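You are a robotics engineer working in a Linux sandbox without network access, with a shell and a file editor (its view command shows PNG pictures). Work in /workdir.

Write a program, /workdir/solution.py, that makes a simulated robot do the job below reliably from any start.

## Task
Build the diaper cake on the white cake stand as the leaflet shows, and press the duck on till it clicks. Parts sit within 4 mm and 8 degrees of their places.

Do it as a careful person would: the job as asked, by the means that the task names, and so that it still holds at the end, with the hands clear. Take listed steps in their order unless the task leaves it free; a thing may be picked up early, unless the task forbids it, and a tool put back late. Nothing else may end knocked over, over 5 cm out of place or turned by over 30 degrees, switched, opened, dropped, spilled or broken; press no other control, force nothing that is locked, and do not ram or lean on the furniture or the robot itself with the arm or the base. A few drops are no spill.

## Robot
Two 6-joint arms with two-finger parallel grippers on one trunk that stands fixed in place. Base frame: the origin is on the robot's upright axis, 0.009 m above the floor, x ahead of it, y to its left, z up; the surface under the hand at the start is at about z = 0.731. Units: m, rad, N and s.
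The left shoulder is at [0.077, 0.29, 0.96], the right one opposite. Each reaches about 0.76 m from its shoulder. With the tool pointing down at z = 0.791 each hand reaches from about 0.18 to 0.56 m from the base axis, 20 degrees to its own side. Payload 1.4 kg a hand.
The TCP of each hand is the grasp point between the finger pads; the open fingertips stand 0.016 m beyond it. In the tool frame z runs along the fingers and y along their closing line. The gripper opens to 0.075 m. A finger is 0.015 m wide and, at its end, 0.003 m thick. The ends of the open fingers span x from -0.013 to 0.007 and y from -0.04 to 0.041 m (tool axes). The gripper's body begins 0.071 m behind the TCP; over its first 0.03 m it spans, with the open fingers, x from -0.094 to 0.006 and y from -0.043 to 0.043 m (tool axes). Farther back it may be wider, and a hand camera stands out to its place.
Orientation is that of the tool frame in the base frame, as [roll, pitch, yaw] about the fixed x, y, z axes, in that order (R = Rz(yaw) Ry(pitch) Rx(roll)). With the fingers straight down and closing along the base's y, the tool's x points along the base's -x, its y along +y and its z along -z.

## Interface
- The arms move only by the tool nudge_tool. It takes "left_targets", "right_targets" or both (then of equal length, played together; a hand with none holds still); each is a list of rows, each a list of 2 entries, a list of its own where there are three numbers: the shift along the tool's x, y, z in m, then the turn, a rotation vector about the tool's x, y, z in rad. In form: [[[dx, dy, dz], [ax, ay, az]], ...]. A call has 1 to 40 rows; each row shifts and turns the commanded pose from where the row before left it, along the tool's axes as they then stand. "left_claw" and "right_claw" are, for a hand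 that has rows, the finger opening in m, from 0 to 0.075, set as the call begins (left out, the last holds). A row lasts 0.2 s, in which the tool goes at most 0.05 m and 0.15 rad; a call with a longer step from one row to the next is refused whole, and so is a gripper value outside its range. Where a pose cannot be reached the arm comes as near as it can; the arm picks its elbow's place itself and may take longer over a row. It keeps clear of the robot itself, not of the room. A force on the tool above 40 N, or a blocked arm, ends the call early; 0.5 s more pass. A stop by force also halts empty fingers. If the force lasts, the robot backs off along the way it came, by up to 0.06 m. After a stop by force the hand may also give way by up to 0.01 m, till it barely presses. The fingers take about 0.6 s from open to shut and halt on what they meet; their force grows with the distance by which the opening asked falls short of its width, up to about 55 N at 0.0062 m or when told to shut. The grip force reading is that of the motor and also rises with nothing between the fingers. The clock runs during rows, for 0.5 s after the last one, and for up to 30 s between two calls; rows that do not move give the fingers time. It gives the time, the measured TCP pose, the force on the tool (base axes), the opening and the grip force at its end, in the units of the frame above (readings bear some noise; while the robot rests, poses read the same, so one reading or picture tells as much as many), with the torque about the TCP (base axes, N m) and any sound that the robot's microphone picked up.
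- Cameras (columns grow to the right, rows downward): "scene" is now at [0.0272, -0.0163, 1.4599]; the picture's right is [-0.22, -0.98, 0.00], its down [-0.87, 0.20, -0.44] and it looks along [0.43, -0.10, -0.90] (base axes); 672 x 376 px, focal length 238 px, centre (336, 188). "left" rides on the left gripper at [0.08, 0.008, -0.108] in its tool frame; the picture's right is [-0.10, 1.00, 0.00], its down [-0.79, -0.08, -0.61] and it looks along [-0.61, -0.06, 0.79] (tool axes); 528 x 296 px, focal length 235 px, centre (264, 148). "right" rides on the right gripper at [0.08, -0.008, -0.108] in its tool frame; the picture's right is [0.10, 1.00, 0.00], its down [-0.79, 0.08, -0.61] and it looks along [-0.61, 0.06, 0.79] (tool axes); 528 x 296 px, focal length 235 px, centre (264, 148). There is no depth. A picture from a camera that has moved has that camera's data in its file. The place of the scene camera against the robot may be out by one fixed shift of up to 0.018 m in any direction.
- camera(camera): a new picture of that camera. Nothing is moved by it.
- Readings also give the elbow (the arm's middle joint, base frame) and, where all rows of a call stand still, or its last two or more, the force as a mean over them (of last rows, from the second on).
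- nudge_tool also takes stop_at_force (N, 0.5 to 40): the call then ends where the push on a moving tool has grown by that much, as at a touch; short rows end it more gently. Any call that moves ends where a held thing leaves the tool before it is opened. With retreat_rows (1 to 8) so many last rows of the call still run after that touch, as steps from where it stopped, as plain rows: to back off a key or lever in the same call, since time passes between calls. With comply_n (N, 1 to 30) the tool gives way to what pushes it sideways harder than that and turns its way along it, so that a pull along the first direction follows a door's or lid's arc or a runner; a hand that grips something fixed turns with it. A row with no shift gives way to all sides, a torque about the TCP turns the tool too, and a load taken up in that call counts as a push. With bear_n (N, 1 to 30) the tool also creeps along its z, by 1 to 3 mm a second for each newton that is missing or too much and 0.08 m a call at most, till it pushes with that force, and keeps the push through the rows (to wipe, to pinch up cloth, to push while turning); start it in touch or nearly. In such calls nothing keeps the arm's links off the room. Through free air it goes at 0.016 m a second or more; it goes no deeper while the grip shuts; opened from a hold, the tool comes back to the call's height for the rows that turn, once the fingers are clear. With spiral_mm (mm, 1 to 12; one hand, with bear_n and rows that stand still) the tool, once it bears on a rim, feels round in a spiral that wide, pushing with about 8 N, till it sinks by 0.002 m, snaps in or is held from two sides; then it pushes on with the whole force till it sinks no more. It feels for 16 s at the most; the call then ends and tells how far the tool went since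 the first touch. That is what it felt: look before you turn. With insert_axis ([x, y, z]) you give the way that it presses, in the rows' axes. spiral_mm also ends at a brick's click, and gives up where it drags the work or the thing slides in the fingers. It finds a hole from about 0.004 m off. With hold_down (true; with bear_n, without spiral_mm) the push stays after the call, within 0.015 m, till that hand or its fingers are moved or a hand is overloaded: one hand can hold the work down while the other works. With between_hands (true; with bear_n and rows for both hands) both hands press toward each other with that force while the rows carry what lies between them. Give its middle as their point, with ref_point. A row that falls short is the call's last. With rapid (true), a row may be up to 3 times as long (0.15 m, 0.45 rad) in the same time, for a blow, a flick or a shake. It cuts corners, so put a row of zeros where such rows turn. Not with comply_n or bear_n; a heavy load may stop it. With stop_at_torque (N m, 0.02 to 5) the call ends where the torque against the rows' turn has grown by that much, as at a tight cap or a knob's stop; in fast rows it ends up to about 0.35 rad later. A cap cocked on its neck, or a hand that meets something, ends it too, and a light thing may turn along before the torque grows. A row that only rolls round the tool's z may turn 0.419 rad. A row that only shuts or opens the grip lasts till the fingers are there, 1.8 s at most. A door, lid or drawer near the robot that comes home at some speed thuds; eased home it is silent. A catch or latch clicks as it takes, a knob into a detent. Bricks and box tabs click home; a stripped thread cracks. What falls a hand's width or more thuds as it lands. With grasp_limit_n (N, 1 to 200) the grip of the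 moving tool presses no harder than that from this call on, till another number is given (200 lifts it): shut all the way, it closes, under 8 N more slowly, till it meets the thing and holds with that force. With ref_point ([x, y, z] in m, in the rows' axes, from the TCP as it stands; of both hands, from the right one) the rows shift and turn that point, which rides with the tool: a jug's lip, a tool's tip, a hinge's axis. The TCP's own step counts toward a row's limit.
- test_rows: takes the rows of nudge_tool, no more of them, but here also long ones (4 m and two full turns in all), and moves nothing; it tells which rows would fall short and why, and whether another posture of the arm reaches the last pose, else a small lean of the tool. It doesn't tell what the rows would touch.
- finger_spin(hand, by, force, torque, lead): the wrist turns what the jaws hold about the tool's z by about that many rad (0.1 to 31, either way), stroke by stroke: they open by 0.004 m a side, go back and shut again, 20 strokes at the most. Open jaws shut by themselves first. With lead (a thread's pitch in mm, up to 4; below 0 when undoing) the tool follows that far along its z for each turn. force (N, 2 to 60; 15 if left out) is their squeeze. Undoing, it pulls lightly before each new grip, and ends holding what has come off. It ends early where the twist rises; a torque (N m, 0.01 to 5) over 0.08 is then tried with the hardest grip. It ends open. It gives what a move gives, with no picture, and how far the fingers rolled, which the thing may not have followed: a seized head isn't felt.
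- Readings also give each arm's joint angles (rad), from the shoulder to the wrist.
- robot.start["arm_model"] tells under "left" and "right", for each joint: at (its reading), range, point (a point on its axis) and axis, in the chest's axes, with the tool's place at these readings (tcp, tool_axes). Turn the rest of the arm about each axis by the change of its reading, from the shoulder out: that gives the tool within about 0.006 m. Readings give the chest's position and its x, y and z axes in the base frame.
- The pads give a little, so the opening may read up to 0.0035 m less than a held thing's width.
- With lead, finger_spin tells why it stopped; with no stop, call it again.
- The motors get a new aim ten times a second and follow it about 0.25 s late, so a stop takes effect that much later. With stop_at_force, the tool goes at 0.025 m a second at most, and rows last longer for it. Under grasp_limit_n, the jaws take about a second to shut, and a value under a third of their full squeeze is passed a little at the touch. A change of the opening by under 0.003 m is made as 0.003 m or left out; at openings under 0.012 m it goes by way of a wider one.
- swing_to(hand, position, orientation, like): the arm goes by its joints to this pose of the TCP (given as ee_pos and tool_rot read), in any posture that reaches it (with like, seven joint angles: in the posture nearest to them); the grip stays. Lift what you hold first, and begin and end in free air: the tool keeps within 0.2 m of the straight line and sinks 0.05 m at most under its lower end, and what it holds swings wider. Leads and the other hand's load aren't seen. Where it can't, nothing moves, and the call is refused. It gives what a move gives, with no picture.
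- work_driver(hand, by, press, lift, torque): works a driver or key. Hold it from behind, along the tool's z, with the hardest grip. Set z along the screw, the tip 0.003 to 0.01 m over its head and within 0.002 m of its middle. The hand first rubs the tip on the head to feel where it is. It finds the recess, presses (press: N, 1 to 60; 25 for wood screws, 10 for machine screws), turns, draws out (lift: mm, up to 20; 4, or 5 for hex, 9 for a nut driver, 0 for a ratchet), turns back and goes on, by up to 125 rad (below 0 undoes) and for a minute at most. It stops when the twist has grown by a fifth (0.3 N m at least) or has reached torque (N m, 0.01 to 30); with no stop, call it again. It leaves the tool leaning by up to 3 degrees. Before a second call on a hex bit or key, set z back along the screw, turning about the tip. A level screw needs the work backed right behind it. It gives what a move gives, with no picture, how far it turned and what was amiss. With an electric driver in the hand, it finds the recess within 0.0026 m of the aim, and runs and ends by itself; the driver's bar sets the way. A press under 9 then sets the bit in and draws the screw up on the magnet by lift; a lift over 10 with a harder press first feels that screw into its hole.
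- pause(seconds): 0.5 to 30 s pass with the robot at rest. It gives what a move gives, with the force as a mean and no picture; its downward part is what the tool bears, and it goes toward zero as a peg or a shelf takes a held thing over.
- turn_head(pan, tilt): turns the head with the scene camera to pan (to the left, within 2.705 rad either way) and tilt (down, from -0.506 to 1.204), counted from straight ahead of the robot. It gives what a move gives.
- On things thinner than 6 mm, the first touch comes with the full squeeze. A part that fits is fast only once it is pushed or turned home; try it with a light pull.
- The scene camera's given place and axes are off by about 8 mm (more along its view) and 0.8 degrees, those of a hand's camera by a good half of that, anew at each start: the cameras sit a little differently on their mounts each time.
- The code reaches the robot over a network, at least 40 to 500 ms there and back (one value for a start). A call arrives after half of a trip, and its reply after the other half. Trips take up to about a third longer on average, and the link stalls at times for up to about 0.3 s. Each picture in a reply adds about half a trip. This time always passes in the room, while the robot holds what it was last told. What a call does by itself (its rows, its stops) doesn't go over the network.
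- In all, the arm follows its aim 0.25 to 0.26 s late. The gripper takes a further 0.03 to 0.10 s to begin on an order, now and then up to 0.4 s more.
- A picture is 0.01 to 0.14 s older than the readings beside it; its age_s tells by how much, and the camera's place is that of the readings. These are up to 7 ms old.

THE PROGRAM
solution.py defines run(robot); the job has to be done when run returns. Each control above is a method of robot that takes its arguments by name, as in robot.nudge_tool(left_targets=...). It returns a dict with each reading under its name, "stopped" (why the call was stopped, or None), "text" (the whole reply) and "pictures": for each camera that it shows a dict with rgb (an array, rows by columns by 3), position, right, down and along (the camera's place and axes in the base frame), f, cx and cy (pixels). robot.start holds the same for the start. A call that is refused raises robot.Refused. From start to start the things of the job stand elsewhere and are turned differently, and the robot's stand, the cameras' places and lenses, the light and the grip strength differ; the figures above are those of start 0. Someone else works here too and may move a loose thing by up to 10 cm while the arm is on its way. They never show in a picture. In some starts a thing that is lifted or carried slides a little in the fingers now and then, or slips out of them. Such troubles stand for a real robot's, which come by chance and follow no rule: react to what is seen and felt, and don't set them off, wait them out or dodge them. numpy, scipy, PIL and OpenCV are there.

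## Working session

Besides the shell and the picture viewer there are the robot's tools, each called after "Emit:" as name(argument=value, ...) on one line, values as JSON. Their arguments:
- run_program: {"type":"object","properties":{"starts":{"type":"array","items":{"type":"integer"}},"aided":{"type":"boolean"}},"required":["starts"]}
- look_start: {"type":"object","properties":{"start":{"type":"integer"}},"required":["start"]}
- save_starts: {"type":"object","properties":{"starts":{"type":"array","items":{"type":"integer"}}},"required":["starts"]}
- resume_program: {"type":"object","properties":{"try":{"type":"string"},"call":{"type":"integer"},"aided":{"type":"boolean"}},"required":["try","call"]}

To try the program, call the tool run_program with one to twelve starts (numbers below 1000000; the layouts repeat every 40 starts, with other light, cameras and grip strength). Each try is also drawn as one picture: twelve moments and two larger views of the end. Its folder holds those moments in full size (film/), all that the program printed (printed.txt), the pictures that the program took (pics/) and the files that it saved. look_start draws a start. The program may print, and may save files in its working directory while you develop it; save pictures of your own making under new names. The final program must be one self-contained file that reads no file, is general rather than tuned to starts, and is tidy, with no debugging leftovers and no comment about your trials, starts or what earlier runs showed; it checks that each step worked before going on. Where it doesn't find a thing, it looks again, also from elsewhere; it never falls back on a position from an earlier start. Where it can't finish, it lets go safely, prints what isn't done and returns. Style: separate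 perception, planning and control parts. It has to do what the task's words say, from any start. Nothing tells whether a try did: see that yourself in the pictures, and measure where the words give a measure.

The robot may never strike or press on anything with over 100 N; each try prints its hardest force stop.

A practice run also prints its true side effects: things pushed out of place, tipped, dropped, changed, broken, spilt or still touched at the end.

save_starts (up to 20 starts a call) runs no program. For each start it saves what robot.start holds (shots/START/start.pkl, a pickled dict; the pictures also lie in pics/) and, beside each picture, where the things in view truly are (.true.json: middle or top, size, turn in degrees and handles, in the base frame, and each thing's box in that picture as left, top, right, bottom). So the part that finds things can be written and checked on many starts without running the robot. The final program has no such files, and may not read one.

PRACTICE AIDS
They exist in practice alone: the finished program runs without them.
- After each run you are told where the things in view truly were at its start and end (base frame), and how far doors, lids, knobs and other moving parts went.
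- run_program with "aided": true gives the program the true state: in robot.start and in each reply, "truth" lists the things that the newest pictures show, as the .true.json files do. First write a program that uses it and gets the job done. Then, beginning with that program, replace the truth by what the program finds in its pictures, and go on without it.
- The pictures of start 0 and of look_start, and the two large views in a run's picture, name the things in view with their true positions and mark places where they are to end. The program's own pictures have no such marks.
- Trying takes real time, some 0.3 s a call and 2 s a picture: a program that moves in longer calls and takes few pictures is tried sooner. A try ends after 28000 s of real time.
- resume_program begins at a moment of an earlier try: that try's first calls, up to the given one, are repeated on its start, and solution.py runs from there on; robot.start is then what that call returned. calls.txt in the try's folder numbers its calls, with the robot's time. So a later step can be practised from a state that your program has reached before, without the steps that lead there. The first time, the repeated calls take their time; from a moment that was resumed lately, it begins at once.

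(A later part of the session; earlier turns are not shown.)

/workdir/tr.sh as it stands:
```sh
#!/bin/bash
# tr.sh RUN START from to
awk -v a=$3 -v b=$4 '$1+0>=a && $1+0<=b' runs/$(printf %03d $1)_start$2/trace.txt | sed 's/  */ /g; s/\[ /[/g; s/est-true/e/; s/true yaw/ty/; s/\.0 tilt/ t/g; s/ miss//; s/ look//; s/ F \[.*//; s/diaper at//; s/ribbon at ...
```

Emit:
run_program(starts=[1,4,16,21,25,3,6,10,11,22,27,34], aided=true)

```text
start 1: the program ran to its end; ended at 1304 s after 713 calls; force stops 0; side effects: none; picture: runs/020_start1/film.png
truly, at the start (base frame, m): cake stand middle [0.56, -0.016, 0.842], turned -72.0 degrees; ribbon band middle [0.591, 0.233, 0.759], turned -90.0 degrees; cake tier middle [0.649, -0.324, 0.758], turned -20.0 degrees; diaper roll middle [0.445, 0.155, 0.779], turned -96.0 degrees; diaper roll middle [0.378, 0.317, 0.779], turned 145.0 degrees; diaper roll middle [0.385, -0.158, 0.779], turned 137.0 degrees; diaper roll middle [0.342, 0.113, 0.779], turned -92.0 degrees; diaper roll middle [0.513, 0.386, 0.779], turned -113.0 degrees; diaper roll middle [0.389, 0.049, 0.779], turned -21.0 degrees; diaper roll middle [0.357, 0.199, 0.779], turned -138.0 degrees; terry roll middle [0.434, -0.399, 0.779], turned -80.0 degrees; terry roll middle [0.549, -0.193, 0.779], turned 36.0 degrees; terry roll middle [0.477, -0.228, 0.779], turned 88.0 degrees; terry roll middle [0.46, -0.299, 0.779], turned -87.0 degrees; duck topper middle [0.383, -0.255, 0.753], turned 59.0 degrees
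truly, at the end (base frame, m): cake stand middle [0.56, -0.015, 0.842], turned -72.0 degrees; ribbon band middle [0.562, -0.016, 0.775], turned 77.0 degrees; cake tier middle [0.561, -0.016, 0.864], turned 75.0 degrees; diaper roll middle [0.511, -0.006, 0.8], turned -128.0 degrees; diaper roll middle [0.562, -0.065, 0.8], turned -104.0 degrees; diaper roll middle [0.524, -0.048, 0.8], turned -137.0 degrees; diaper roll middle [0.537, 0.029, 0.8], turned 178.0 degrees; terry roll middle [0.577, -0.039, 0.889], turned -20.0 degrees; terry roll middle [0.587, 0.001, 0.889], turned 51.0 degrees; terry roll middle [0.543, 0.009, 0.889], turned 111.0 degrees; terry roll middle [0.534, -0.032, 0.889], turned -53.0 degrees; duck topper middle [0.561, -0.015, 0.969], turned 77.0 degrees; wide purple spool middle [0.341, 0.615, 0.771], turned 8.0 degrees; wide pink spool middle [0.332, 0.682, 0.771], turned 8.0 degrees; wide teal spool middle [0.323, 0.749, 0.771], turned 8.0 degrees; spool rest middle [0.327, 0.715, 0.743], turned -82.0 degrees
The cake is built and the duck has clicked.

start 4: the program ran to its end; ended at 1046 s after 600 calls; force stops 0; side effects: none; picture: runs/020_start4/film.png
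truly, at the start (base frame, m): cake stand middle [0.59, -0.182, 0.85], turned 97.0 degrees; ribbon band middle [0.599, 0.073, 0.767], turned 134.0 degrees; cake tier middle [0.603, -0.434, 0.766], turned 2.0 degrees; diaper roll middle [0.402, -0.193, 0.787], turned -180.0 degrees; diaper roll middle [0.627, 0.24, 0.787], turned 159.0 degrees; diaper roll middle [0.367, 0.029, 0.787], turned 177.0 degrees; diaper roll middle [0.355, 0.269, 0.787], turned 168.0 degrees; diaper roll middle [0.634, 0.325, 0.787], turned -178.0 degrees; diaper roll middle [0.511, 0.256, 0.787], turned -156.0 degrees; diaper roll middle [0.334, 0.113, 0.787], turned 83.0 degrees; terry roll middle [0.492, -0.484, 0.787], turned 136.0 degrees; terry roll middle [0.358, -0.341, 0.787], turned 126.0 degrees; terry roll middle [0.44, -0.375, 0.787], turned -156.0 degrees; terry roll middle [0.401, -0.505, 0.787], turned -132.0 degrees; duck topper middle [0.601, -0.586, 0.761], turned -172.0 degrees; wide purple spool middle [0.416, 0.504, 0.779], turned 2.0 degrees
truly, at the end (base frame, m): cake stand middle [0.59, -0.182, 0.85], turned 97.0 degrees; ribbon band middle [0.592, -0.181, 0.783], turned 104.0 degrees; cake tier middle [0.591, -0.181, 0.872], turned 99.0 degrees; diaper roll middle [0.589, -0.133, 0.808], turned 154.0 degrees; diaper roll middle [0.542, -0.192, 0.808], turned 136.0 degrees; diaper roll middle [0.551, -0.151, 0.808], turned 135.0 degrees; diaper roll middle [0.568, -0.225, 0.808], turned 43.0 degrees; terry roll middle [0.607, -0.156, 0.897], turned -168.0 degrees; terry roll middle [0.616, -0.198, 0.897], turned 48.0 degrees; terry roll middle [0.573, -0.208, 0.897], turned -77.0 degrees; terry roll middle [0.563, -0.165, 0.897], turned -103.0 degrees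; duck topper middle [0.59, -0.181, 0.977], turned 103.0 degrees; wide purple spool middle [0.416, 0.504, 0.779], turned 2.0 degrees; wide pink spool middle [0.413, 0.572, 0.779], turned 2.0 degrees; wide teal spool middle [0.411, 0.639, 0.779], turned 2.0 degrees; spool rest middle [0.412, 0.605, 0.751], turned -88.0 degrees
The cake is built and the duck has clicked.

start 16: the program ran to its end; ended at 1888 s after 777 calls; force stops 0; side effects: none; picture: runs/020_start16/film.png
truly, at the start (base frame, m): cake stand middle [0.527, 0.068, 0.847], turned -58.0 degrees; ribbon band middle [0.447, 0.28, 0.765], turned -153.0 degrees; cake tier middle [0.702, -0.064, 0.764], turned 63.0 degrees; diaper roll middle [0.421, -0.136, 0.784], turned 63.0 degrees; diaper roll middle [0.233, 0.251, 0.784], turned -156.0 degrees; diaper roll middle [0.403, -0.05, 0.784], turned 159.0 degrees; diaper roll middle [0.272, 0.086, 0.784], turned -148.0 degrees; diaper roll middle [0.216, 0.336, 0.784], turned 139.0 degrees; diaper roll middle [0.293, 0.356, 0.784], turned -21.0 degrees; diaper roll middle [0.309, 0.456, 0.784], turned 86.0 degrees; terry roll middle [0.354, 0.132, 0.784], turned 9.0 degrees; terry roll middle [0.535, -0.199, 0.784], turned -61.0 degrees; terry roll middle [0.622, -0.337, 0.784], turned -16.0 degrees; terry roll middle [0.564, -0.274, 0.784], turned -27.0 degrees; duck topper middle [0.706, -0.305, 0.758], turned 0.0 degrees
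truly, at the end (base frame, m): cake stand middle [0.528, 0.068, 0.847], turned -57.0 degrees; ribbon band middle [0.529, 0.068, 0.781], turned 89.0 degrees; cake tier middle [0.702, -0.064, 0.764], turned 63.0 degrees; diaper roll middle [0.51, 0.023, 0.805], turned 56.0 degrees; diaper roll middle [0.565, 0.101, 0.805], turned 135.0 degrees; diaper roll middle [0.551, 0.023, 0.805], turned -171.0 degrees; diaper roll middle [0.575, 0.059, 0.805], turned -144.0 degrees; diaper roll middle [0.216, 0.336, 0.784], turned 139.0 degrees; diaper roll middle [0.487, 0.1, 0.805], turned -41.0 degrees; diaper roll middle [0.479, 0.056, 0.805], turned 71.0 degrees; terry roll middle [0.354, 0.132, 0.784], turned 9.0 degrees; terry roll middle [0.535, -0.199, 0.784], turned -61.0 degrees; terry roll middle [0.622, -0.337, 0.784], turned -16.0 degrees; terry roll middle [0.564, -0.274, 0.784], turned -27.0 degrees; duck topper middle [0.706, -0.305, 0.758], turned 0.0 degrees; narrow yellow spool middle [0.142, 0.639, 0.776], turned 34.0 degrees
Setback: there is no way to the ribbon band
Setback: there is no way to the ribbon band
Setback: there is no way to the ribbon band
Setback: there is no way to the ribbon band
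Setback: no hand can bring the diaper roll to its place
Setback: no hand can bring the diaper roll to its place
Setback: no hand can bring the diaper roll to its place
Not done: diaper roll: 1 of 7 not in place; cake tier: 1 of 1 not in place; terry roll: 4 of 4 not in place; duck topper: 1 of 1 not in place; the duck has not clicked

start 21: the program ran to its end; ended at 1333 s after 741 calls; force stops 0; side effects: none; picture: runs/020_start21/film.png
truly, at the start (base frame, m): cake stand middle [0.574, -0.078, 0.839], turned -74.0 degrees; ribbon band middle [0.571, 0.134, 0.757], turned 9.0 degrees; cake tier middle [0.767, -0.27, 0.756], turned 59.0 degrees; diaper roll middle [0.459, -0.273, 0.777], turned -146.0 degrees; diaper roll middle [0.372, -0.034, 0.777], turned 87.0 degrees; diaper roll middle [0.415, 0.203, 0.777], turned 122.0 degrees; diaper roll middle [0.375, 0.278, 0.777], turned -10.0 degrees; diaper roll middle [0.454, 0.075, 0.777], turned -28.0 degrees; diaper roll middle [0.595, 0.306, 0.777], turned -87.0 degrees; diaper roll middle [0.359, 0.117, 0.777], turned 119.0 degrees; terry roll middle [0.535, -0.247, 0.777], turned -54.0 degrees; terry roll middle [0.582, -0.454, 0.777], turned -83.0 degrees; terry roll middle [0.561, -0.331, 0.777], turned 56.0 degrees; terry roll middle [0.502, -0.428, 0.777], turned -175.0 degrees; duck topper middle [0.785, -0.423, 0.751], turned 155.0 degrees
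truly, at the end (base frame, m): cake stand middle [0.574, -0.078, 0.839], turned -74.0 degrees; ribbon band middle [0.577, -0.077, 0.773], turned 80.0 degrees; cake tier middle [0.576, -0.078, 0.862], turned 81.0 degrees; diaper roll middle [0.526, -0.067, 0.798], turned -123.0 degrees; diaper roll middle [0.553, -0.033, 0.798], turned 113.0 degrees; diaper roll middle [0.576, -0.127, 0.798], turned 98.0 degrees; diaper roll middle [0.536, -0.11, 0.798], turned -7.0 degrees; diaper roll middle [0.595, -0.034, 0.798], turned -48.0 degrees; terry roll middle [0.59, -0.104, 0.887], turned 17.0 degrees; terry roll middle [0.601, -0.059, 0.887], turned -32.0 degrees; terry roll middle [0.557, -0.053, 0.887], turned 38.0 degrees; terry roll middle [0.549, -0.094, 0.887], turned -128.0 degrees; duck topper middle [0.575, -0.077, 0.966], turned 79.0 degrees; wide purple spool middle [0.332, 0.55, 0.769], turned 12.0 degrees; wide pink spool middle [0.319, 0.617, 0.769], turned 12.0 degrees; wide teal spool middle [0.305, 0.683, 0.769], turned 12.0 degrees
The cake is built and the duck has clicked.

start 25: the program ran to its end; ended at 1190 s after 715 calls; force stops 0; side effects: none; picture: runs/020_start25/film.png
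truly, at the start (base frame, m): cake stand middle [0.577, 0.131, 0.844], turned 80.0 degrees; ribbon band middle [0.521, 0.356, 0.762], turned -79.0 degrees; cake tier middle [0.715, -0.069, 0.761], turned -86.0 degrees; diaper roll middle [0.312, 0.218, 0.781], turned -141.0 degrees; diaper roll middle [0.415, 0.007, 0.781], turned -141.0 degrees; diaper roll middle [0.397, 0.317, 0.781], turned -73.0 degrees; diaper roll middle [0.352, 0.079, 0.781], turned 37.0 degrees; diaper roll middle [0.281, 0.327, 0.781], turned -79.0 degrees; diaper roll middle [0.466, 0.497, 0.781], turned -157.0 degrees; diaper roll middle [0.376, 0.402, 0.781], turned 3.0 degrees; terry roll middle [0.496, -0.079, 0.781], turned 94.0 degrees; terry roll middle [0.398, -0.096, 0.781], turned -109.0 degrees; terry roll middle [0.579, -0.204, 0.781], turned 120.0 degrees; terry roll middle [0.465, -0.163, 0.781], turned -29.0 degrees; duck topper middle [0.483, -0.299, 0.755], turned 45.0 degrees
truly, at the end (base frame, m): cake stand middle [0.579, 0.127, 0.844], turned 80.0 degrees; ribbon band middle [0.58, 0.129, 0.778], turned 134.0 degrees; cake tier middle [0.579, 0.128, 0.867], turned 139.0 degrees; diaper roll middle [0.587, 0.077, 0.802], turned -153.0 degrees; diaper roll middle [0.551, 0.166, 0.802], turned -117.0 degrees; diaper roll middle [0.545, 0.091, 0.802], turned -166.0 degrees; diaper roll middle [0.529, 0.131, 0.802], turned -42.0 degrees; terry roll middle [0.578, 0.156, 0.891], turned 88.0 degrees; terry roll middle [0.61, 0.128, 0.891], turned -70.0 degrees; terry roll middle [0.579, 0.097, 0.891], turned 171.0 degrees; terry roll middle [0.548, 0.126, 0.891], turned 25.0 degrees; duck topper middle [0.578, 0.127, 0.971], turned 140.0 degrees; wide purple spool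 middle [0.257, 0.737, 0.773], turned 14.0 degrees; wide pink spool middle [0.24, 0.803, 0.773], turned 14.0 degrees; narrow yellow spool middle [0.38, 0.762, 0.773], turned 14.0 degrees; spool rest middle [0.232, 0.836, 0.746], turned -76.0 degrees
The cake is built and the duck has clicked.

start 3: the program ran to its end; ended at 993 s after 591 calls; force stops 0; side effects: none; picture: runs/020_start3/film.png
truly, at the start (base frame, m): cake stand middle [0.466, -0.084, 0.847], turned -77.0 degrees; ribbon band middle [0.492, 0.135, 0.765], turned 94.0 degrees; cake tier middle [0.596, -0.261, 0.764], turned -88.0 degrees; diaper roll middle [0.638, -0.012, 0.785], turned 37.0 degrees; diaper roll middle [0.311, -0.049, 0.785], turned 80.0 degrees; diaper roll middle [0.345, -0.18, 0.785], turned 107.0 degrees; diaper roll middle [0.318, 0.232, 0.785], turned -12.0 degrees; diaper roll middle [0.278, 0.122, 0.785], turned -97.0 degrees; diaper roll middle [0.404, 0.267, 0.785], turned -125.0 degrees; diaper roll middle [0.224, 0.241, 0.785], turned -162.0 degrees; terry roll middle [0.648, -0.414, 0.785], turned -175.0 degrees; terry roll middle [0.414, -0.383, 0.785], turned -165.0 degrees; terry roll middle [0.445, -0.555, 0.785], turned -68.0 degrees; terry roll middle [0.466, -0.453, 0.785], turned -132.0 degrees; duck topper middle [0.561, -0.432, 0.759], turned 60.0 degrees
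truly, at the end (base frame, m): cake stand middle [0.466, -0.084, 0.847], turned -77.0 degrees; ribbon band middle [0.468, -0.084, 0.781], turned 72.0 degrees; cake tier middle [0.466, -0.084, 0.87], turned 71.0 degrees; diaper roll middle [0.422, -0.112, 0.806], turned -1.0 degrees; diaper roll middle [0.419, -0.07, 0.806], turned -137.0 degrees; diaper roll middle [0.448, -0.038, 0.806], turned -142.0 degrees; diaper roll middle [0.46, -0.134, 0.806], turned -173.0 degrees; terry roll middle [0.451, -0.056, 0.895], turned 172.0 degrees; terry roll middle [0.479, -0.111, 0.895], turned -75.0 degrees; terry roll middle [0.438, -0.096, 0.895], turned 20.0 degrees; terry roll middle [0.493, -0.068, 0.895], turned -84.0 degrees; duck topper middle [0.466, -0.083, 0.975], turned 71.0 degrees; wide purple spool middle [0.219, 0.54, 0.777], turned 13.0 degrees; wide pink spool middle [0.204, 0.606, 0.777], turned 13.0 degrees; wide teal spool middle [0.188, 0.672, 0.777], turned 13.0 degrees; narrow yellow spool middle [0.342, 0.562, 0.777], turned 13.0 degrees
The cake is built and the duck has clicked.

start 6: the program ran to its end; ended at 1096 s after 360 calls; force stops 0; side effects: none; picture: runs/020_start6/film.png
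truly, at the start (base frame, m): cake stand middle [0.447, -0.168, 0.846], turned -96.0 degrees; ribbon band middle [0.575, 0.131, 0.764], turned -98.0 degrees; cake tier middle [0.607, -0.347, 0.763], turned 175.0 degrees; diaper roll middle [0.321, 0.0, 0.784], turned -155.0 degrees; diaper roll middle [0.517, 0.341, 0.784], turned 40.0 degrees; diaper roll middle [0.295, -0.131, 0.784], turned 55.0 degrees; diaper roll middle [0.463, 0.002, 0.784], turned 138.0 degrees; diaper roll middle [0.596, -0.014, 0.784], turned 1.0 degrees; diaper roll middle [0.328, 0.19, 0.784], turned 89.0 degrees; diaper roll middle [0.408, 0.263, 0.784], turned -121.0 degrees; terry roll middle [0.236, -0.226, 0.784], turned 85.0 degrees; terry roll middle [0.386, 0.074, 0.784], turned -139.0 degrees; terry roll middle [0.393, -0.332, 0.784], turned 167.0 degrees; terry roll middle [0.44, -0.499, 0.784], turned 10.0 degrees; duck topper middle [0.207, -0.49, 0.758], turned 17.0 degrees; wide purple spool middle [0.442, 0.53, 0.776], turned -11.0 degrees
truly, at the end (base frame, m): cake stand middle [0.447, -0.168, 0.846], turned -96.0 degrees; ribbon band middle [0.425, -0.131, 0.783], turned 142.0 degrees; cake tier middle [0.607, -0.347, 0.763], turned 175.0 degrees; diaper roll middle [0.321, 0.0, 0.784], turned -155.0 degrees; diaper roll middle [0.517, 0.341, 0.784], turned 40.0 degrees; diaper roll middle [0.295, -0.131, 0.784], turned 55.0 degrees; diaper roll middle [0.463, 0.002, 0.784], turned 138.0 degrees; diaper roll middle [0.596, -0.014, 0.784], turned 1.0 degrees; diaper roll middle [0.328, 0.19, 0.784], turned 89.0 degrees; diaper roll middle [0.408, 0.263, 0.784], turned -121.0 degrees; terry roll middle [0.236, -0.226, 0.784], turned 85.0 degrees; terry roll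 middle [0.386, 0.074, 0.784], turned -139.0 degrees; terry roll middle [0.393, -0.332, 0.784], turned 167.0 degrees; terry roll middle [0.44, -0.499, 0.784], turned 10.0 degrees; duck topper middle [0.207, -0.49, 0.758], turned 17.0 degrees; wide purple spool middle [0.442, 0.53, 0.776], turned -11.0 degrees
Setback: the ribbon band has slipped out of the fingers
Setback: a ribbon band is not to be seen
Setback: a ribbon band is not to be seen
Setback: a ribbon band is not to be seen
Setback: a ribbon band is not to be seen
Setback: a ribbon band is not to be seen
Setback: a ribbon band is not to be seen
Not done: ribbon band: 1 of 1 not in place; diaper roll: 7 of 7 not in place; cake tier: 1 of 1 not in place; terry roll: 4 of 4 not in place; duck topper: 1 of 1 not in place; the duck has not clicked

start 10: the program ran to its end; ended at 1371 s after 743 calls; force stops 0; side effects: none; picture: runs/020_start10/film.png
truly, at the start (base frame, m): cake stand middle [0.587, -0.14, 0.843], turned -18.0 degrees; ribbon band middle [0.645, 0.056, 0.76], turned -103.0 degrees; cake tier middle [0.63, -0.444, 0.759], turned -112.0 degrees; diaper roll middle [0.542, 0.177, 0.78], turned 86.0 degrees; diaper roll middle [0.415, 0.03, 0.78], turned -40.0 degrees; diaper roll middle [0.702, 0.173, 0.78], turned -173.0 degrees; diaper roll middle [0.345, -0.057, 0.78], turned -120.0 degrees; diaper roll middle [0.483, 0.126, 0.78], turned 79.0 degrees; diaper roll middle [0.47, 0.254, 0.78], turned -26.0 degrees; diaper roll middle [0.621, 0.308, 0.78], turned 2.0 degrees; terry roll middle [0.367, -0.208, 0.78], turned 42.0 degrees; terry roll middle [0.406, -0.138, 0.78], turned -60.0 degrees; terry roll middle [0.284, -0.434, 0.78], turned 71.0 degrees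; terry roll middle [0.471, -0.341, 0.78], turned 159.0 degrees; duck topper middle [0.46, -0.596, 0.754], turned 84.0 degrees; wide purple spool middle [0.583, 0.511, 0.772], turned -13.0 degrees
truly, at the end (base frame, m): cake stand middle [0.587, -0.14, 0.843], turned -18.0 degrees; ribbon band middle [0.588, -0.137, 0.776], turned 147.0 degrees; cake tier middle [0.587, -0.139, 0.865], turned 149.0 degrees; diaper roll middle [0.594, -0.091, 0.801], turned 67.0 degrees; diaper roll middle [0.538, -0.141, 0.801], turned 127.0 degrees; diaper roll middle [0.553, -0.102, 0.801], turned -161.0 degrees; diaper roll middle [0.559, -0.18, 0.801], turned 48.0 degrees; terry roll middle [0.581, -0.11, 0.89], turned 55.0 degrees; terry roll middle [0.595, -0.168, 0.89], turned -34.0 degrees; terry roll middle [0.556, -0.147, 0.89], turned 63.0 degrees; terry roll middle [0.617, -0.132, 0.89], turned -173.0 degrees; duck topper middle [0.586, -0.139, 0.97], turned 147.0 degrees
Setback: the ribbon band cannot be set down as it is held
The cake is built and the duck has clicked.

start 11: the program ran to its end; ended at 100 s after 34 calls; force stops 0; side effects: none; picture: runs/020_start11/film.png
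truly, at the start (base frame, m): cake stand middle [0.575, -0.056, 0.839], turned 92.0 degrees; ribbon band middle [0.607, 0.211, 0.757], turned -90.0 degrees; cake tier middle [0.678, -0.27, 0.756], turned -32.0 degrees; diaper roll middle [0.399, -0.015, 0.777], turned -166.0 degrees; diaper roll middle [0.371, 0.359, 0.777], turned 90.0 degrees; diaper roll middle [0.406, 0.058, 0.777], turned -62.0 degrees; diaper roll middle [0.483, 0.093, 0.777], turned -51.0 degrees; diaper roll middle [0.472, 0.225, 0.777], turned -56.0 degrees; diaper roll middle [0.38, 0.132, 0.777], turned -101.0 degrees; terry roll middle [0.389, -0.257, 0.777], turned -25.0 degrees; terry roll middle [0.411, -0.161, 0.777], turned -99.0 degrees; terry roll middle [0.484, -0.301, 0.777], turned 170.0 degrees; terry roll middle [0.462, -0.38, 0.777], turned -160.0 degrees; duck topper middle [0.575, -0.426, 0.751], turned 54.0 degrees
truly, at the end (base frame, m): cake stand middle [0.575, -0.056, 0.839], turned 92.0 degrees; ribbon band middle [0.607, 0.211, 0.757], turned -90.0 degrees; cake tier middle [0.678, -0.27, 0.756], turned -32.0 degrees; diaper roll middle [0.569, 0.344, 0.777], turned -58.0 degrees; diaper roll middle [0.399, -0.015, 0.777], turned -166.0 degrees; diaper roll middle [0.371, 0.359, 0.777], turned 90.0 degrees; diaper roll middle [0.406, 0.058, 0.777], turned -62.0 degrees; diaper roll middle [0.483, 0.093, 0.777], turned -51.0 degrees; diaper roll middle [0.472, 0.225, 0.777], turned -56.0 degrees; diaper roll middle [0.38, 0.132, 0.777], turned -101.0 degrees; terry roll middle [0.389, -0.257, 0.777], turned -25.0 degrees; terry roll middle [0.411, -0.161, 0.777], turned -99.0 degrees; terry roll middle [0.484, -0.301, 0.777], turned 170.0 degrees; terry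 roll middle [0.462, -0.38, 0.777], turned -160.0 degrees; duck topper middle [0.575, -0.426, 0.751], turned 54.0 degrees; wide purple spool middle [0.442, 0.639, 0.769], turned 0.0 degrees
Setback: no hand can bring the ribbon band to its place
Setback: no hand can bring the ribbon band to its place
Setback: no hand can bring the ribbon band to its place
Setback: no hand can bring the ribbon band to its place
Setback: no hand can bring the ribbon band to its place
Setback: no hand can bring the ribbon band to its place
Setback: no hand can bring the ribbon band to its place
Not done: ribbon band: 1 of 1 not in place; diaper roll: 7 of 7 not in place; cake tier: 1 of 1 not in place; terry roll: 4 of 4 not in place; duck topper: 1 of 1 not in place; the duck has not clicked

start 22: the program ran to its end; ended at 1100 s after 662 calls; force stops 0; side effects: none; picture: runs/020_start22/film.png
truly, at the start (base frame, m): cake stand middle [0.598, 0.037, 0.85], turned 168.0 degrees; ribbon band middle [0.647, 0.28, 0.768], turned 22.0 degrees; cake tier middle [0.612, -0.216, 0.767], turned 104.0 degrees; diaper roll middle [0.487, 0.237, 0.787], turned -94.0 degrees; diaper roll middle [0.396, 0.04, 0.787], turned -140.0 degrees; diaper roll middle [0.381, 0.333, 0.787], turned -56.0 degrees; diaper roll middle [0.397, 0.226, 0.787], turned 127.0 degrees; diaper roll middle [0.594, 0.501, 0.787], turned 93.0 degrees; diaper roll middle [0.397, 0.157, 0.787], turned -96.0 degrees; diaper roll middle [0.457, 0.362, 0.787], turned -78.0 degrees; terry roll middle [0.414, -0.258, 0.787], turned 93.0 degrees; terry roll middle [0.483, -0.129, 0.787], turned 8.0 degrees; terry roll middle [0.567, -0.375, 0.787], turned -41.0 degrees; terry roll middle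 [0.475, -0.245, 0.787], turned -12.0 degrees; duck topper middle [0.717, -0.357, 0.762], turned 158.0 degrees
truly, at the end (base frame, m): cake stand middle [0.598, 0.037, 0.85], turned 168.0 degrees; ribbon band middle [0.6, 0.039, 0.784], turned 132.0 degrees; cake tier middle [0.599, 0.039, 0.873], turned 138.0 degrees; diaper roll middle [0.572, 0.078, 0.808], turned -88.0 degrees; diaper roll middle [0.548, 0.044, 0.808], turned 69.0 degrees; diaper roll middle [0.602, -0.011, 0.808], turned -124.0 degrees; diaper roll middle [0.563, 0.004, 0.808], turned -84.0 degrees; terry roll middle [0.567, 0.038, 0.897], turned 99.0 degrees; terry roll middle [0.629, 0.035, 0.897], turned 46.0 degrees; terry roll middle [0.597, 0.007, 0.897], turned 25.0 degrees; terry roll middle [0.599, 0.068, 0.897], turned 19.0 degrees; duck topper middle [0.597, 0.038, 0.977], turned 136.0 degrees; wide purple spool middle [0.436, 0.698, 0.779], turned 3.0 degrees; wide pink spool middle [0.433, 0.766, 0.779], turned 3.0 degrees
Setback: the fingers did not get round the terry roll
The cake is built and the duck has clicked.

start 27: the program ran to its end; ended at 1071 s after 637 calls; force stops 0; side effects: none; picture: runs/020_start27/film.png
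truly, at the start (base frame, m): cake stand middle [0.581, -0.005, 0.839], turned -83.0 degrees; ribbon band middle [0.6, 0.213, 0.757], turned -169.0 degrees; cake tier middle [0.713, -0.277, 0.756], turned 142.0 degrees; diaper roll middle [0.429, 0.132, 0.776], turned -66.0 degrees; diaper roll middle [0.4, 0.229, 0.776], turned -156.0 degrees; diaper roll middle [0.38, 0.42, 0.776], turned -142.0 degrees; diaper roll middle [0.433, -0.028, 0.776], turned 14.0 degrees; diaper roll middle [0.389, 0.335, 0.776], turned 94.0 degrees; diaper roll middle [0.479, 0.425, 0.776], turned -93.0 degrees; terry roll middle [0.446, -0.201, 0.776], turned 157.0 degrees; terry roll middle [0.426, -0.35, 0.776], turned 14.0 degrees; terry roll middle [0.451, -0.12, 0.776], turned -98.0 degrees; terry roll middle [0.552, -0.241, 0.776], turned 142.0 degrees; duck topper middle [0.512, -0.362, 0.75], turned -138.0 degrees
truly, at the end (base frame, m): cake stand middle [0.581, -0.005, 0.839], turned -83.0 degrees; ribbon band middle [0.58, -0.003, 0.773], turned 176.0 degrees; cake tier middle [0.58, -0.005, 0.862], turned -178.0 degrees; diaper roll middle [0.542, -0.035, 0.797], turned 128.0 degrees; diaper roll middle [0.533, 0.007, 0.797], turned 169.0 degrees; diaper roll middle [0.579, -0.054, 0.797], turned 28.0 degrees; diaper roll middle [0.558, 0.04, 0.797], turned 54.0 degrees; terry roll middle [0.602, -0.027, 0.886], turned -90.0 degrees; terry roll middle [0.558, -0.027, 0.886], turned 77.0 degrees; terry roll middle [0.561, 0.016, 0.886], turned -76.0 degrees; terry roll middle [0.603, 0.015, 0.886], turned 170.0 degrees; duck topper middle [0.58, -0.005, 0.966], turned 179.0 degrees; wide purple spool middle [0.363, 0.634, 0.768], turned 10.0 degrees; wide pink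 spool middle [0.351, 0.7, 0.768], turned 10.0 degrees; wide teal spool middle [0.34, 0.767, 0.768], turned 10.0 degrees; spool rest middle [0.346, 0.734, 0.741], turned -80.0 degrees
The cake is built and the duck has clicked.

start 34: the program ran to its end; ended at 339 s after 118 calls; force stops 0; side effects: none; picture: runs/020_start34/film.png
truly, at the start (base frame, m): cake stand middle [0.485, -0.167, 0.84], turned 86.0 degrees; ribbon band middle [0.544, 0.106, 0.758], turned 78.0 degrees; cake tier middle [0.578, -0.428, 0.757], turned 154.0 degrees; diaper roll middle [0.372, 0.144, 0.777], turned -14.0 degrees; diaper roll middle [0.394, 0.333, 0.777], turned -158.0 degrees; diaper roll middle [0.337, -0.002, 0.777], turned 58.0 degrees; diaper roll middle [0.361, 0.22, 0.777], turned 161.0 degrees; diaper roll middle [0.264, -0.078, 0.777], turned 18.0 degrees; diaper roll middle [0.485, 0.346, 0.777], turned -64.0 degrees; diaper roll middle [0.468, 0.259, 0.777], turned -109.0 degrees; terry roll middle [0.458, -0.371, 0.777], turned 78.0 degrees; terry roll middle [0.251, -0.318, 0.777], turned -105.0 degrees; terry roll middle [0.246, -0.201, 0.777], turned 133.0 degrees; terry roll middle [0.336, -0.17, 0.777], turned 65.0 degrees; wide purple spool middle [0.412, 0.527, 0.769], turned -6.0 degrees
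truly, at the end (base frame, m): cake stand middle [0.485, -0.167, 0.84], turned 86.0 degrees; ribbon band middle [0.488, -0.168, 0.774], turned 70.0 degrees; cake tier middle [0.578, -0.428, 0.757], turned 154.0 degrees; diaper roll middle [0.372, 0.144, 0.777], turned -14.0 degrees; diaper roll middle [0.394, 0.333, 0.777], turned -158.0 degrees; diaper roll middle [0.337, -0.002, 0.777], turned 58.0 degrees; diaper roll middle [0.361, 0.22, 0.777], turned 161.0 degrees; diaper roll middle [0.264, -0.078, 0.777], turned 18.0 degrees; diaper roll middle [0.485, 0.346, 0.777], turned -64.0 degrees; diaper roll middle [0.468, 0.259, 0.777], turned -109.0 degrees; terry roll middle [0.458, -0.371, 0.777], turned 78.0 degrees; terry roll middle [0.251, -0.318, 0.777], turned -105.0 degrees; terry roll middle [0.246, -0.201, 0.777], turned 133.0 degrees; terry roll middle [0.336, -0.17, 0.777], turned 65.0 degrees; duck topper middle [0.291, -0.493, 0.751], turned 20.0 degrees; wide purple spool middle [0.412, 0.527, 0.769], turned -6.0 degrees
Setback: the diaper roll is no longer where it was
Setback: the diaper roll is no longer where it was
Setback: the fingers did not get round the diaper roll
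Setback: the fingers did not get round the diaper roll
Setback: the diaper roll is no longer where it was
Setback: the diaper roll is no longer where it was
Setback: the diaper roll is no longer where it was
Not done: diaper roll: 7 of 7 not in place; cake tier: 1 of 1 not in place; terry roll: 4 of 4 not in place; duck topper: 1 of 1 not in place; the duck has not clicked
```

```bash
cd /workdir && python score.py 020 2>&1 | cut -c1-220; for s in 34 11 16 6; do echo == $s; grep -E "BOW|FAILED|!!|PICK|GONE" runs/020_start$s/trace.txt | cut -c1-170 | head -32; done
```

```text
1 diapers [2.5 0.5 0.5 0.5 2.  0.9 0.1] terry [1.7 1.9 1.7 0.4] (by band's turn max 3.6) tilt 0 band 1.0/-1/-2° tier 0.7/-1/-4° duck 1.1/0/-2° snap
3 diapers [1.5 0.7 2.  2.6 1.4 0.8 1.6] terry [1.  1.2 2.1 2. ] (by band's turn max 2.6) tilt 0 band 1.3/0/0° tier 1.0/0/-1° duck 0.4/1/-1° snap
4 diapers [0.9 1.1 0.6 1.7 0.8 0.6 1.5] terry [0.2 0.8 0.2 1. ] (by band's turn max 2.6) tilt 0 band 1.0/-1/2° tier 0.8/-1/-3° duck 0.4/0/1° snap
6 diapers [] terry [] (by band's turn max 0.0) tilt 0 band 42.1/3/10° tier 240.8/-106/43° duck 402.2/-215/-115° NO SNAP
10 diapers [1.  0.3 1.6 0.4 2.8 1.6 1.1] terry [0.5 3.3 1.3 2.3] (by band's turn max 3.9) tilt 0 band 0.8/-1/1° tier 0.5/-1/3° duck 0.7/0/1° snap
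11 diapers [] terry [] (by band's turn max 0.0) tilt 0 band 269.3/-16/10° tier 237.0/-106/68° duck 370.6/-215/154° NO SNAP
16 diapers [7.  6.3 4.9 5.5 4.8 4.4] terry [] (by band's turn max 15.2) tilt 0 band 2.0/0/-10° tier 217.4/-106/-36° duck 413.0/-216/-99° NO SNAP
21 diapers [0.4 0.8 0.9 1.3 1.4 0.6 1.1] terry [0.9 2.3 1.  1.3] (by band's turn max 3.1) tilt 0 band 1.5/0/2° tier 1.0/0/3° duck 0.9/0/1° snap
22 diapers [0.6 1.6 1.5 1.9 0.8 1.5 1.6] terry [0.2 1.2 1.  0.2] (by band's turn max 3.0) tilt 0 band 0.2/0/-2° tier 1.3/0/4° duck 0.7/0/2° snap
25 diapers [1.  1.2 2.  1.1 2.1 0.4 0.5] terry [2.  0.1 1.5 0.1] (by band's turn max 4.2) tilt 0 band 1.2/0/-3° tier 0.7/0/2° duck 0.6/0/3° snap
27 diapers [1.5 1.2 0.8 0.5 0.2 1.1 2.4] terry [0.6 0.8 2.  1.5] (by band's turn max 4.8) tilt 0 band 1.6/0/-3° tier 1.4/0/3° duck 0.3/0/0° snap
34 diapers [] terry [] (by band's turn max 0.0) tilt 0 band 0.2/0/10° tier 277.8/-106/94° duck 379.9/-216/-40° NO SNAP
== 34
29 BOW True ribbon at [ 60.7 273.9  22.9] yaw 77 tilt 0.0 est-true [ 4.7  0.3 -0.1] true yaw 78.0 tilt 0
29 PICK right ribbon band [545. 103.  23.] pitch 42 q [0.7 1.  1.3 0.1 0.2 0.3] t=273 cpu=47
78 BOW True ribbon at [ 0.5 -0.1 38.8] yaw 70 tilt 0.0 est-true [ 0.3 -0.1 -0.2] true yaw 70.0 tilt 0
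78 PICK right diaper roll [337.  -3.  42.] pitch 15 q [0.9 0.5 1.8 0.5 0.  0.1] t=372 cpu=56
81 FAILED the diaper roll is no longer where it was
83 PICK right diaper roll [338.  -4.  42.] pitch 15 q [0.9 0.5 1.8 0.5 0.  0.1] t=387 cpu=60
86 FAILED the diaper roll is no longer where it was
88 PICK right diaper roll [338.  -4.  42.] pitch 15 q [0.9 0.5 1.8 0.5 0.  0.1] t=399 cpu=64
93 FAILED the fingers did not get round the diaper roll
95   GONE [('diaper roll', [0.36, -0.04, 0.04], [1.0, 471.63, 0.1, 0.9])]
95 PICK right diaper roll [263. -80.  42.] pitch 15 q [0.9 0.2 2.3 0.4 0.1 0.4] t=416 cpu=68
101 FAILED the fingers did not get round the diaper roll
103   GONE [('diaper roll', [0.24, -0.04, 0.04], [1.0, 501.16, 0.1, 0.89])]
103 PICK right diaper roll [263. -80.  42.] pitch 15 q [ 0.9  0.2  2.3  0.4 -0.1 -0.5] t=435 cpu=73
106 FAILED the diaper roll is no longer where it was
108 PICK right diaper roll [263. -80.  42.] pitch 15 q [ 0.9  0.2  2.3  0.4 -0.1 -0.5] t=450 cpu=77
111 FAILED the diaper roll is no longer where it was
113 PICK right diaper roll [263. -80.  42.] pitch 15 q [ 0.9  0.2  2.3  0.4 -0.1 -0.5] t=463 cpu=81
116 FAILED the diaper roll is no longer where it was
== 11
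26 BOW True ribbon at [ 33.1 267.8  22.8] yaw -90 tilt 0.0 est-true [-1.9  0.8 -0.2] true yaw -90.0 tilt 0
26 FAILED no hand can bring the ribbon band to its place
28 FAILED no hand can bring the ribbon band to its place
29 FAILED no hand can bring the ribbon band to its place
30 FAILED no hand can bring the ribbon band to its place
31 FAILED no hand can bring the ribbon band to its place
32 FAILED no hand can bring the ribbon band to its place
33 FAILED no hand can bring the ribbon band to its place
== 16
28 BOW True ribbon at [-84.8 208.6  22.9] yaw -152 tilt 0.0 est-true [-6.2 -0.7 -0.1] true yaw -153.0 tilt 0
28 PICK left ribbon band [434. 282.  23.] pitch 30 q [-0.2  0.9  1.4  0.9 -0.5 -1.7] t=252 cpu=42
91 BOW True ribbon at [-2.9  2.5 32.6] yaw 52 tilt 2.2 est-true [-2.6  2.6 -6.4] true yaw 51.0 tilt 0
91 PICK left ribbon band [518.  79.  33.] pitch 30 q [-0.4  0.7  1.7  0.2 -0.1 -0.2] t=380 cpu=46
143 BOW True ribbon at [ 5.1  0.7 32. ] yaw 50 tilt 2.8 est-true [ 5.6  1.  -7. ] true yaw 55.0 tilt 0
143 PICK left ribbon band [526.  77.  32.] pitch 32 q [-0.4  0.7  1.7  0.1 -0.1 -0.2] t=485 cpu=50
202 BOW True ribbon at [ 1.2  0.8 30.8] yaw 50 tilt 5.7 est-true [ 1.6  1.1 -8.2] true yaw 55.0 tilt 0
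202 PICK left ribbon band [522.  77.  31.] pitch 47 q [-0.3  0.7  1.8 -0.3  0.3  0.3] t=603 cpu=54
202 FAILED there is no way to the ribbon band
205 PICK left ribbon band [528.  77.  30.] pitch 32 q [-0.4  0.7  1.7  0.1 -0.2 -0.3] t=609 cpu=55
273 BOW True ribbon at [-1.1 -0.2 26.6] yaw 53 tilt 5.3 est-true [ -0.4   0.4 -12.4] true yaw 61.0 tilt 0
273 PICK left ribbon band [520.  76.  27.] pitch 47 q [-0.7  0.8  1.7 -0.2 -0.4 -0.5] t=751 cpu=59
273 FAILED there is no way to the ribbon band
276 PICK left ribbon band [527.  77.  30.] pitch 32 q [-0.3  0.7  1.7  0.1 -0.1 -0.1] t=757 cpu=60
337 BOW True ribbon at [-0.1  1.9 32.3] yaw 53 tilt 2.5 est-true [ 0.6  1.6 -6.7] true yaw 65.0 tilt 0
337 PICK left ribbon band [521.  78.  32.] pitch 31 q [-0.4  0.7  1.7  0.1 -0.2 -0.2] t=876 cpu=64
337 FAILED there is no way to the ribbon band
340 PICK left ribbon band [523.  77.  34.] pitch 29 q [-0.6  0.7  1.7  0.2  0.2  0.4] t=882 cpu=65
406 BOW True ribbon at [ 2.2 -0.4 30.9] yaw 53 tilt 7.6 est-true [ 2.  -1.5 -8.1] true yaw 68.0 tilt 0
406 PICK right ribbon band [524.  76.  31.] pitch 59 q [ 0.8  0.9  1.6 -0.4  0.   0.1] t=1016 cpu=69
461 BOW True ribbon at [-0.   7.3 34.3] yaw 38 tilt 1.4 est-true [-0.2  7.3 -4.7] true yaw 70.0 tilt 0
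461 PICK left ribbon band [521.  84.  34.] pitch 29 q [-0.6  0.7  1.7  0.2  0.2  0.5] t=1114 cpu=74
462 FAILED there is no way to the ribbon band
463 PICK left ribbon band [521.  82.  35.] pitch 41 q [-0.3  0.7  1.6  0.6  0.7  1.5] t=1119 cpu=74
531 BOW True ribbon at [ 0.4 -0.  38.9] yaw 54 tilt 0.3 est-true [ 0.4 -0.1 -0.1] true yaw 89.0 tilt 0
531 PICK right diaper roll [266.  88.  42.] pitch 67 q [ 0.9  0.5  2.5 -1.  -0.3 -0.1] t=1254 cpu=83
565 PICK right diaper roll [400. -45.  42.] pitch 57 q [ 0.7  0.4  2.5 -0.7  0.2  0.1] t=1313 cpu=86
595 PICK right diaper roll [ 420. -131.   42.] pitch 45 q [ 0.4  0.3  2.4 -0.3 -0.  -0. ] t=1363 cpu=90
629 PICK left diaper roll [294. 461.  42.] pitch 45 q [ 0.9  0.   2.6 -0.   0.7  0.9] t=1418 cpu=93
680 PICK left diaper roll [280. 359.  42.] pitch 45 q [0.7 0.1 2.5 0.5 0.8 1.7] t=1506 cpu=96
719 PICK left diaper roll [222. 253.  42.] pitch 0 q [-0.2 -0.1  2.6  0.6  0.  -0.7] t=1566 cpu=98
737 PICK left diaper roll [330.  41.  42.] pitch 57 q [-0.6  0.3  2.5 -0.6  0.7  0.5] t=1598 cpu=99
== 6
28 BOW True ribbon at [131.1 300.3  22.8] yaw -98 tilt 0.0 est-true [ 0.2  1.7 -0.2] true yaw -98.0 tilt 0
28 PICK left ribbon band [583. 132.  23.] pitch 30 q [-0.3  0.8  1.5  0.5 -0.4 -0.8] t=271 cpu=48
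47 BOW True ribbon at [128.  299.9  22.8] yaw -150 tilt 0.0 est-true [-0.5  1.5 -0.2] true yaw -150.0 tilt 0
47 PICK left ribbon band [580. 132.  23.] pitch 52 q [-0.5  0.8  1.9 -0.4  0.   0.1] t=301 cpu=49
58    !! {'stopped': 'stopped in row 23 (left hand): the held thing left the tool; the commanded pose is now the measured one', 'heard': 'thud', 'stopped in row 23 (left 
58 FAILED the ribbon band has slipped out of the fingers
108 FAILED a ribbon band is not to be seen
156 FAILED a ribbon band is not to be seen
208 FAILED a ribbon band is not to be seen
258 FAILED a ribbon band is not to be seen
308 FAILED a ribbon band is not to be seen
358 FAILED a ribbon band is not to be seen
```

```bash
cd /workdir && ./tr.sh 020 34 0 101 | cut -c1-170; cat ov.py
```

```text
"""ov.py RUN START cols k idx...: overlays of logged looks"""
from tools import *
import json,glob
BAL={};ROOM={}
def load(run,s):
    d=glob.glob(f'runs/{int(run):03d}_start{s}')[0];log,looks=pickle.load(open(d+'/log.pkl','rb'));L={}
    for i,name,pose,hid,shapes,truth in looks: L[i]=(name,pose,hid,shapes,truth)
    files=dict(zip([i+1 for i,l in enumerate(log) if l[0]=='camera'][::-1],sorted(glob.glob(d+'/pics/*.png'),key=lambda f:int(f.split('/')[-1].split('_')[0]))[::-1]))
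    def get(i):
        name,pose,hid,shapes,truth=L[i];f=files[i][:-4];j=json.load(open(f+'.json'))
        rgb=cv2.imread(f+'.png')[...,::-1]
        v=View(dict(rgb=rgb,f=j.get('f',j.get('focal_px')),cx=rgb.shape[1]/2,cy=rgb.shape[0]/2,right=[1,0,0],down=[0,1,0],along=[0,0,1],position=[0,0,0]),name,BAL.setdefault((d,name),np.zeros(2)),ROOM.get(d))
        v.pose=pose;v.hidden=np.unpackbits(hid)[:v.hidden.size].reshape(v.hidden.shape)
        return v,[(KN[n],p) for n,p in shapes],truth
    for i in sorted(L)[4::-1]: v,sh,_=get(i)
    ROOM[d]=Room(v);ROOM[d].map_clutter(sh)
    return get,L,log
if __name__=='__main__':
    get,L,log=load(*sys.argv[1:3]);ims=[]
    for i in map(int,sys.argv[5:]):
        v,sh,T=get(i);im=draw(v,sh,float(sys.argv[4]));cv2.putText(im,str(i),(5,20),0,.6,(0,0,255),2);ims.append(im)
    mont.mont(ims,int(sys.argv[3]),'v/a.png')awk: fatal: cannot open file `runs/016_start34/trace.txt' for reading: No such file or directory
```

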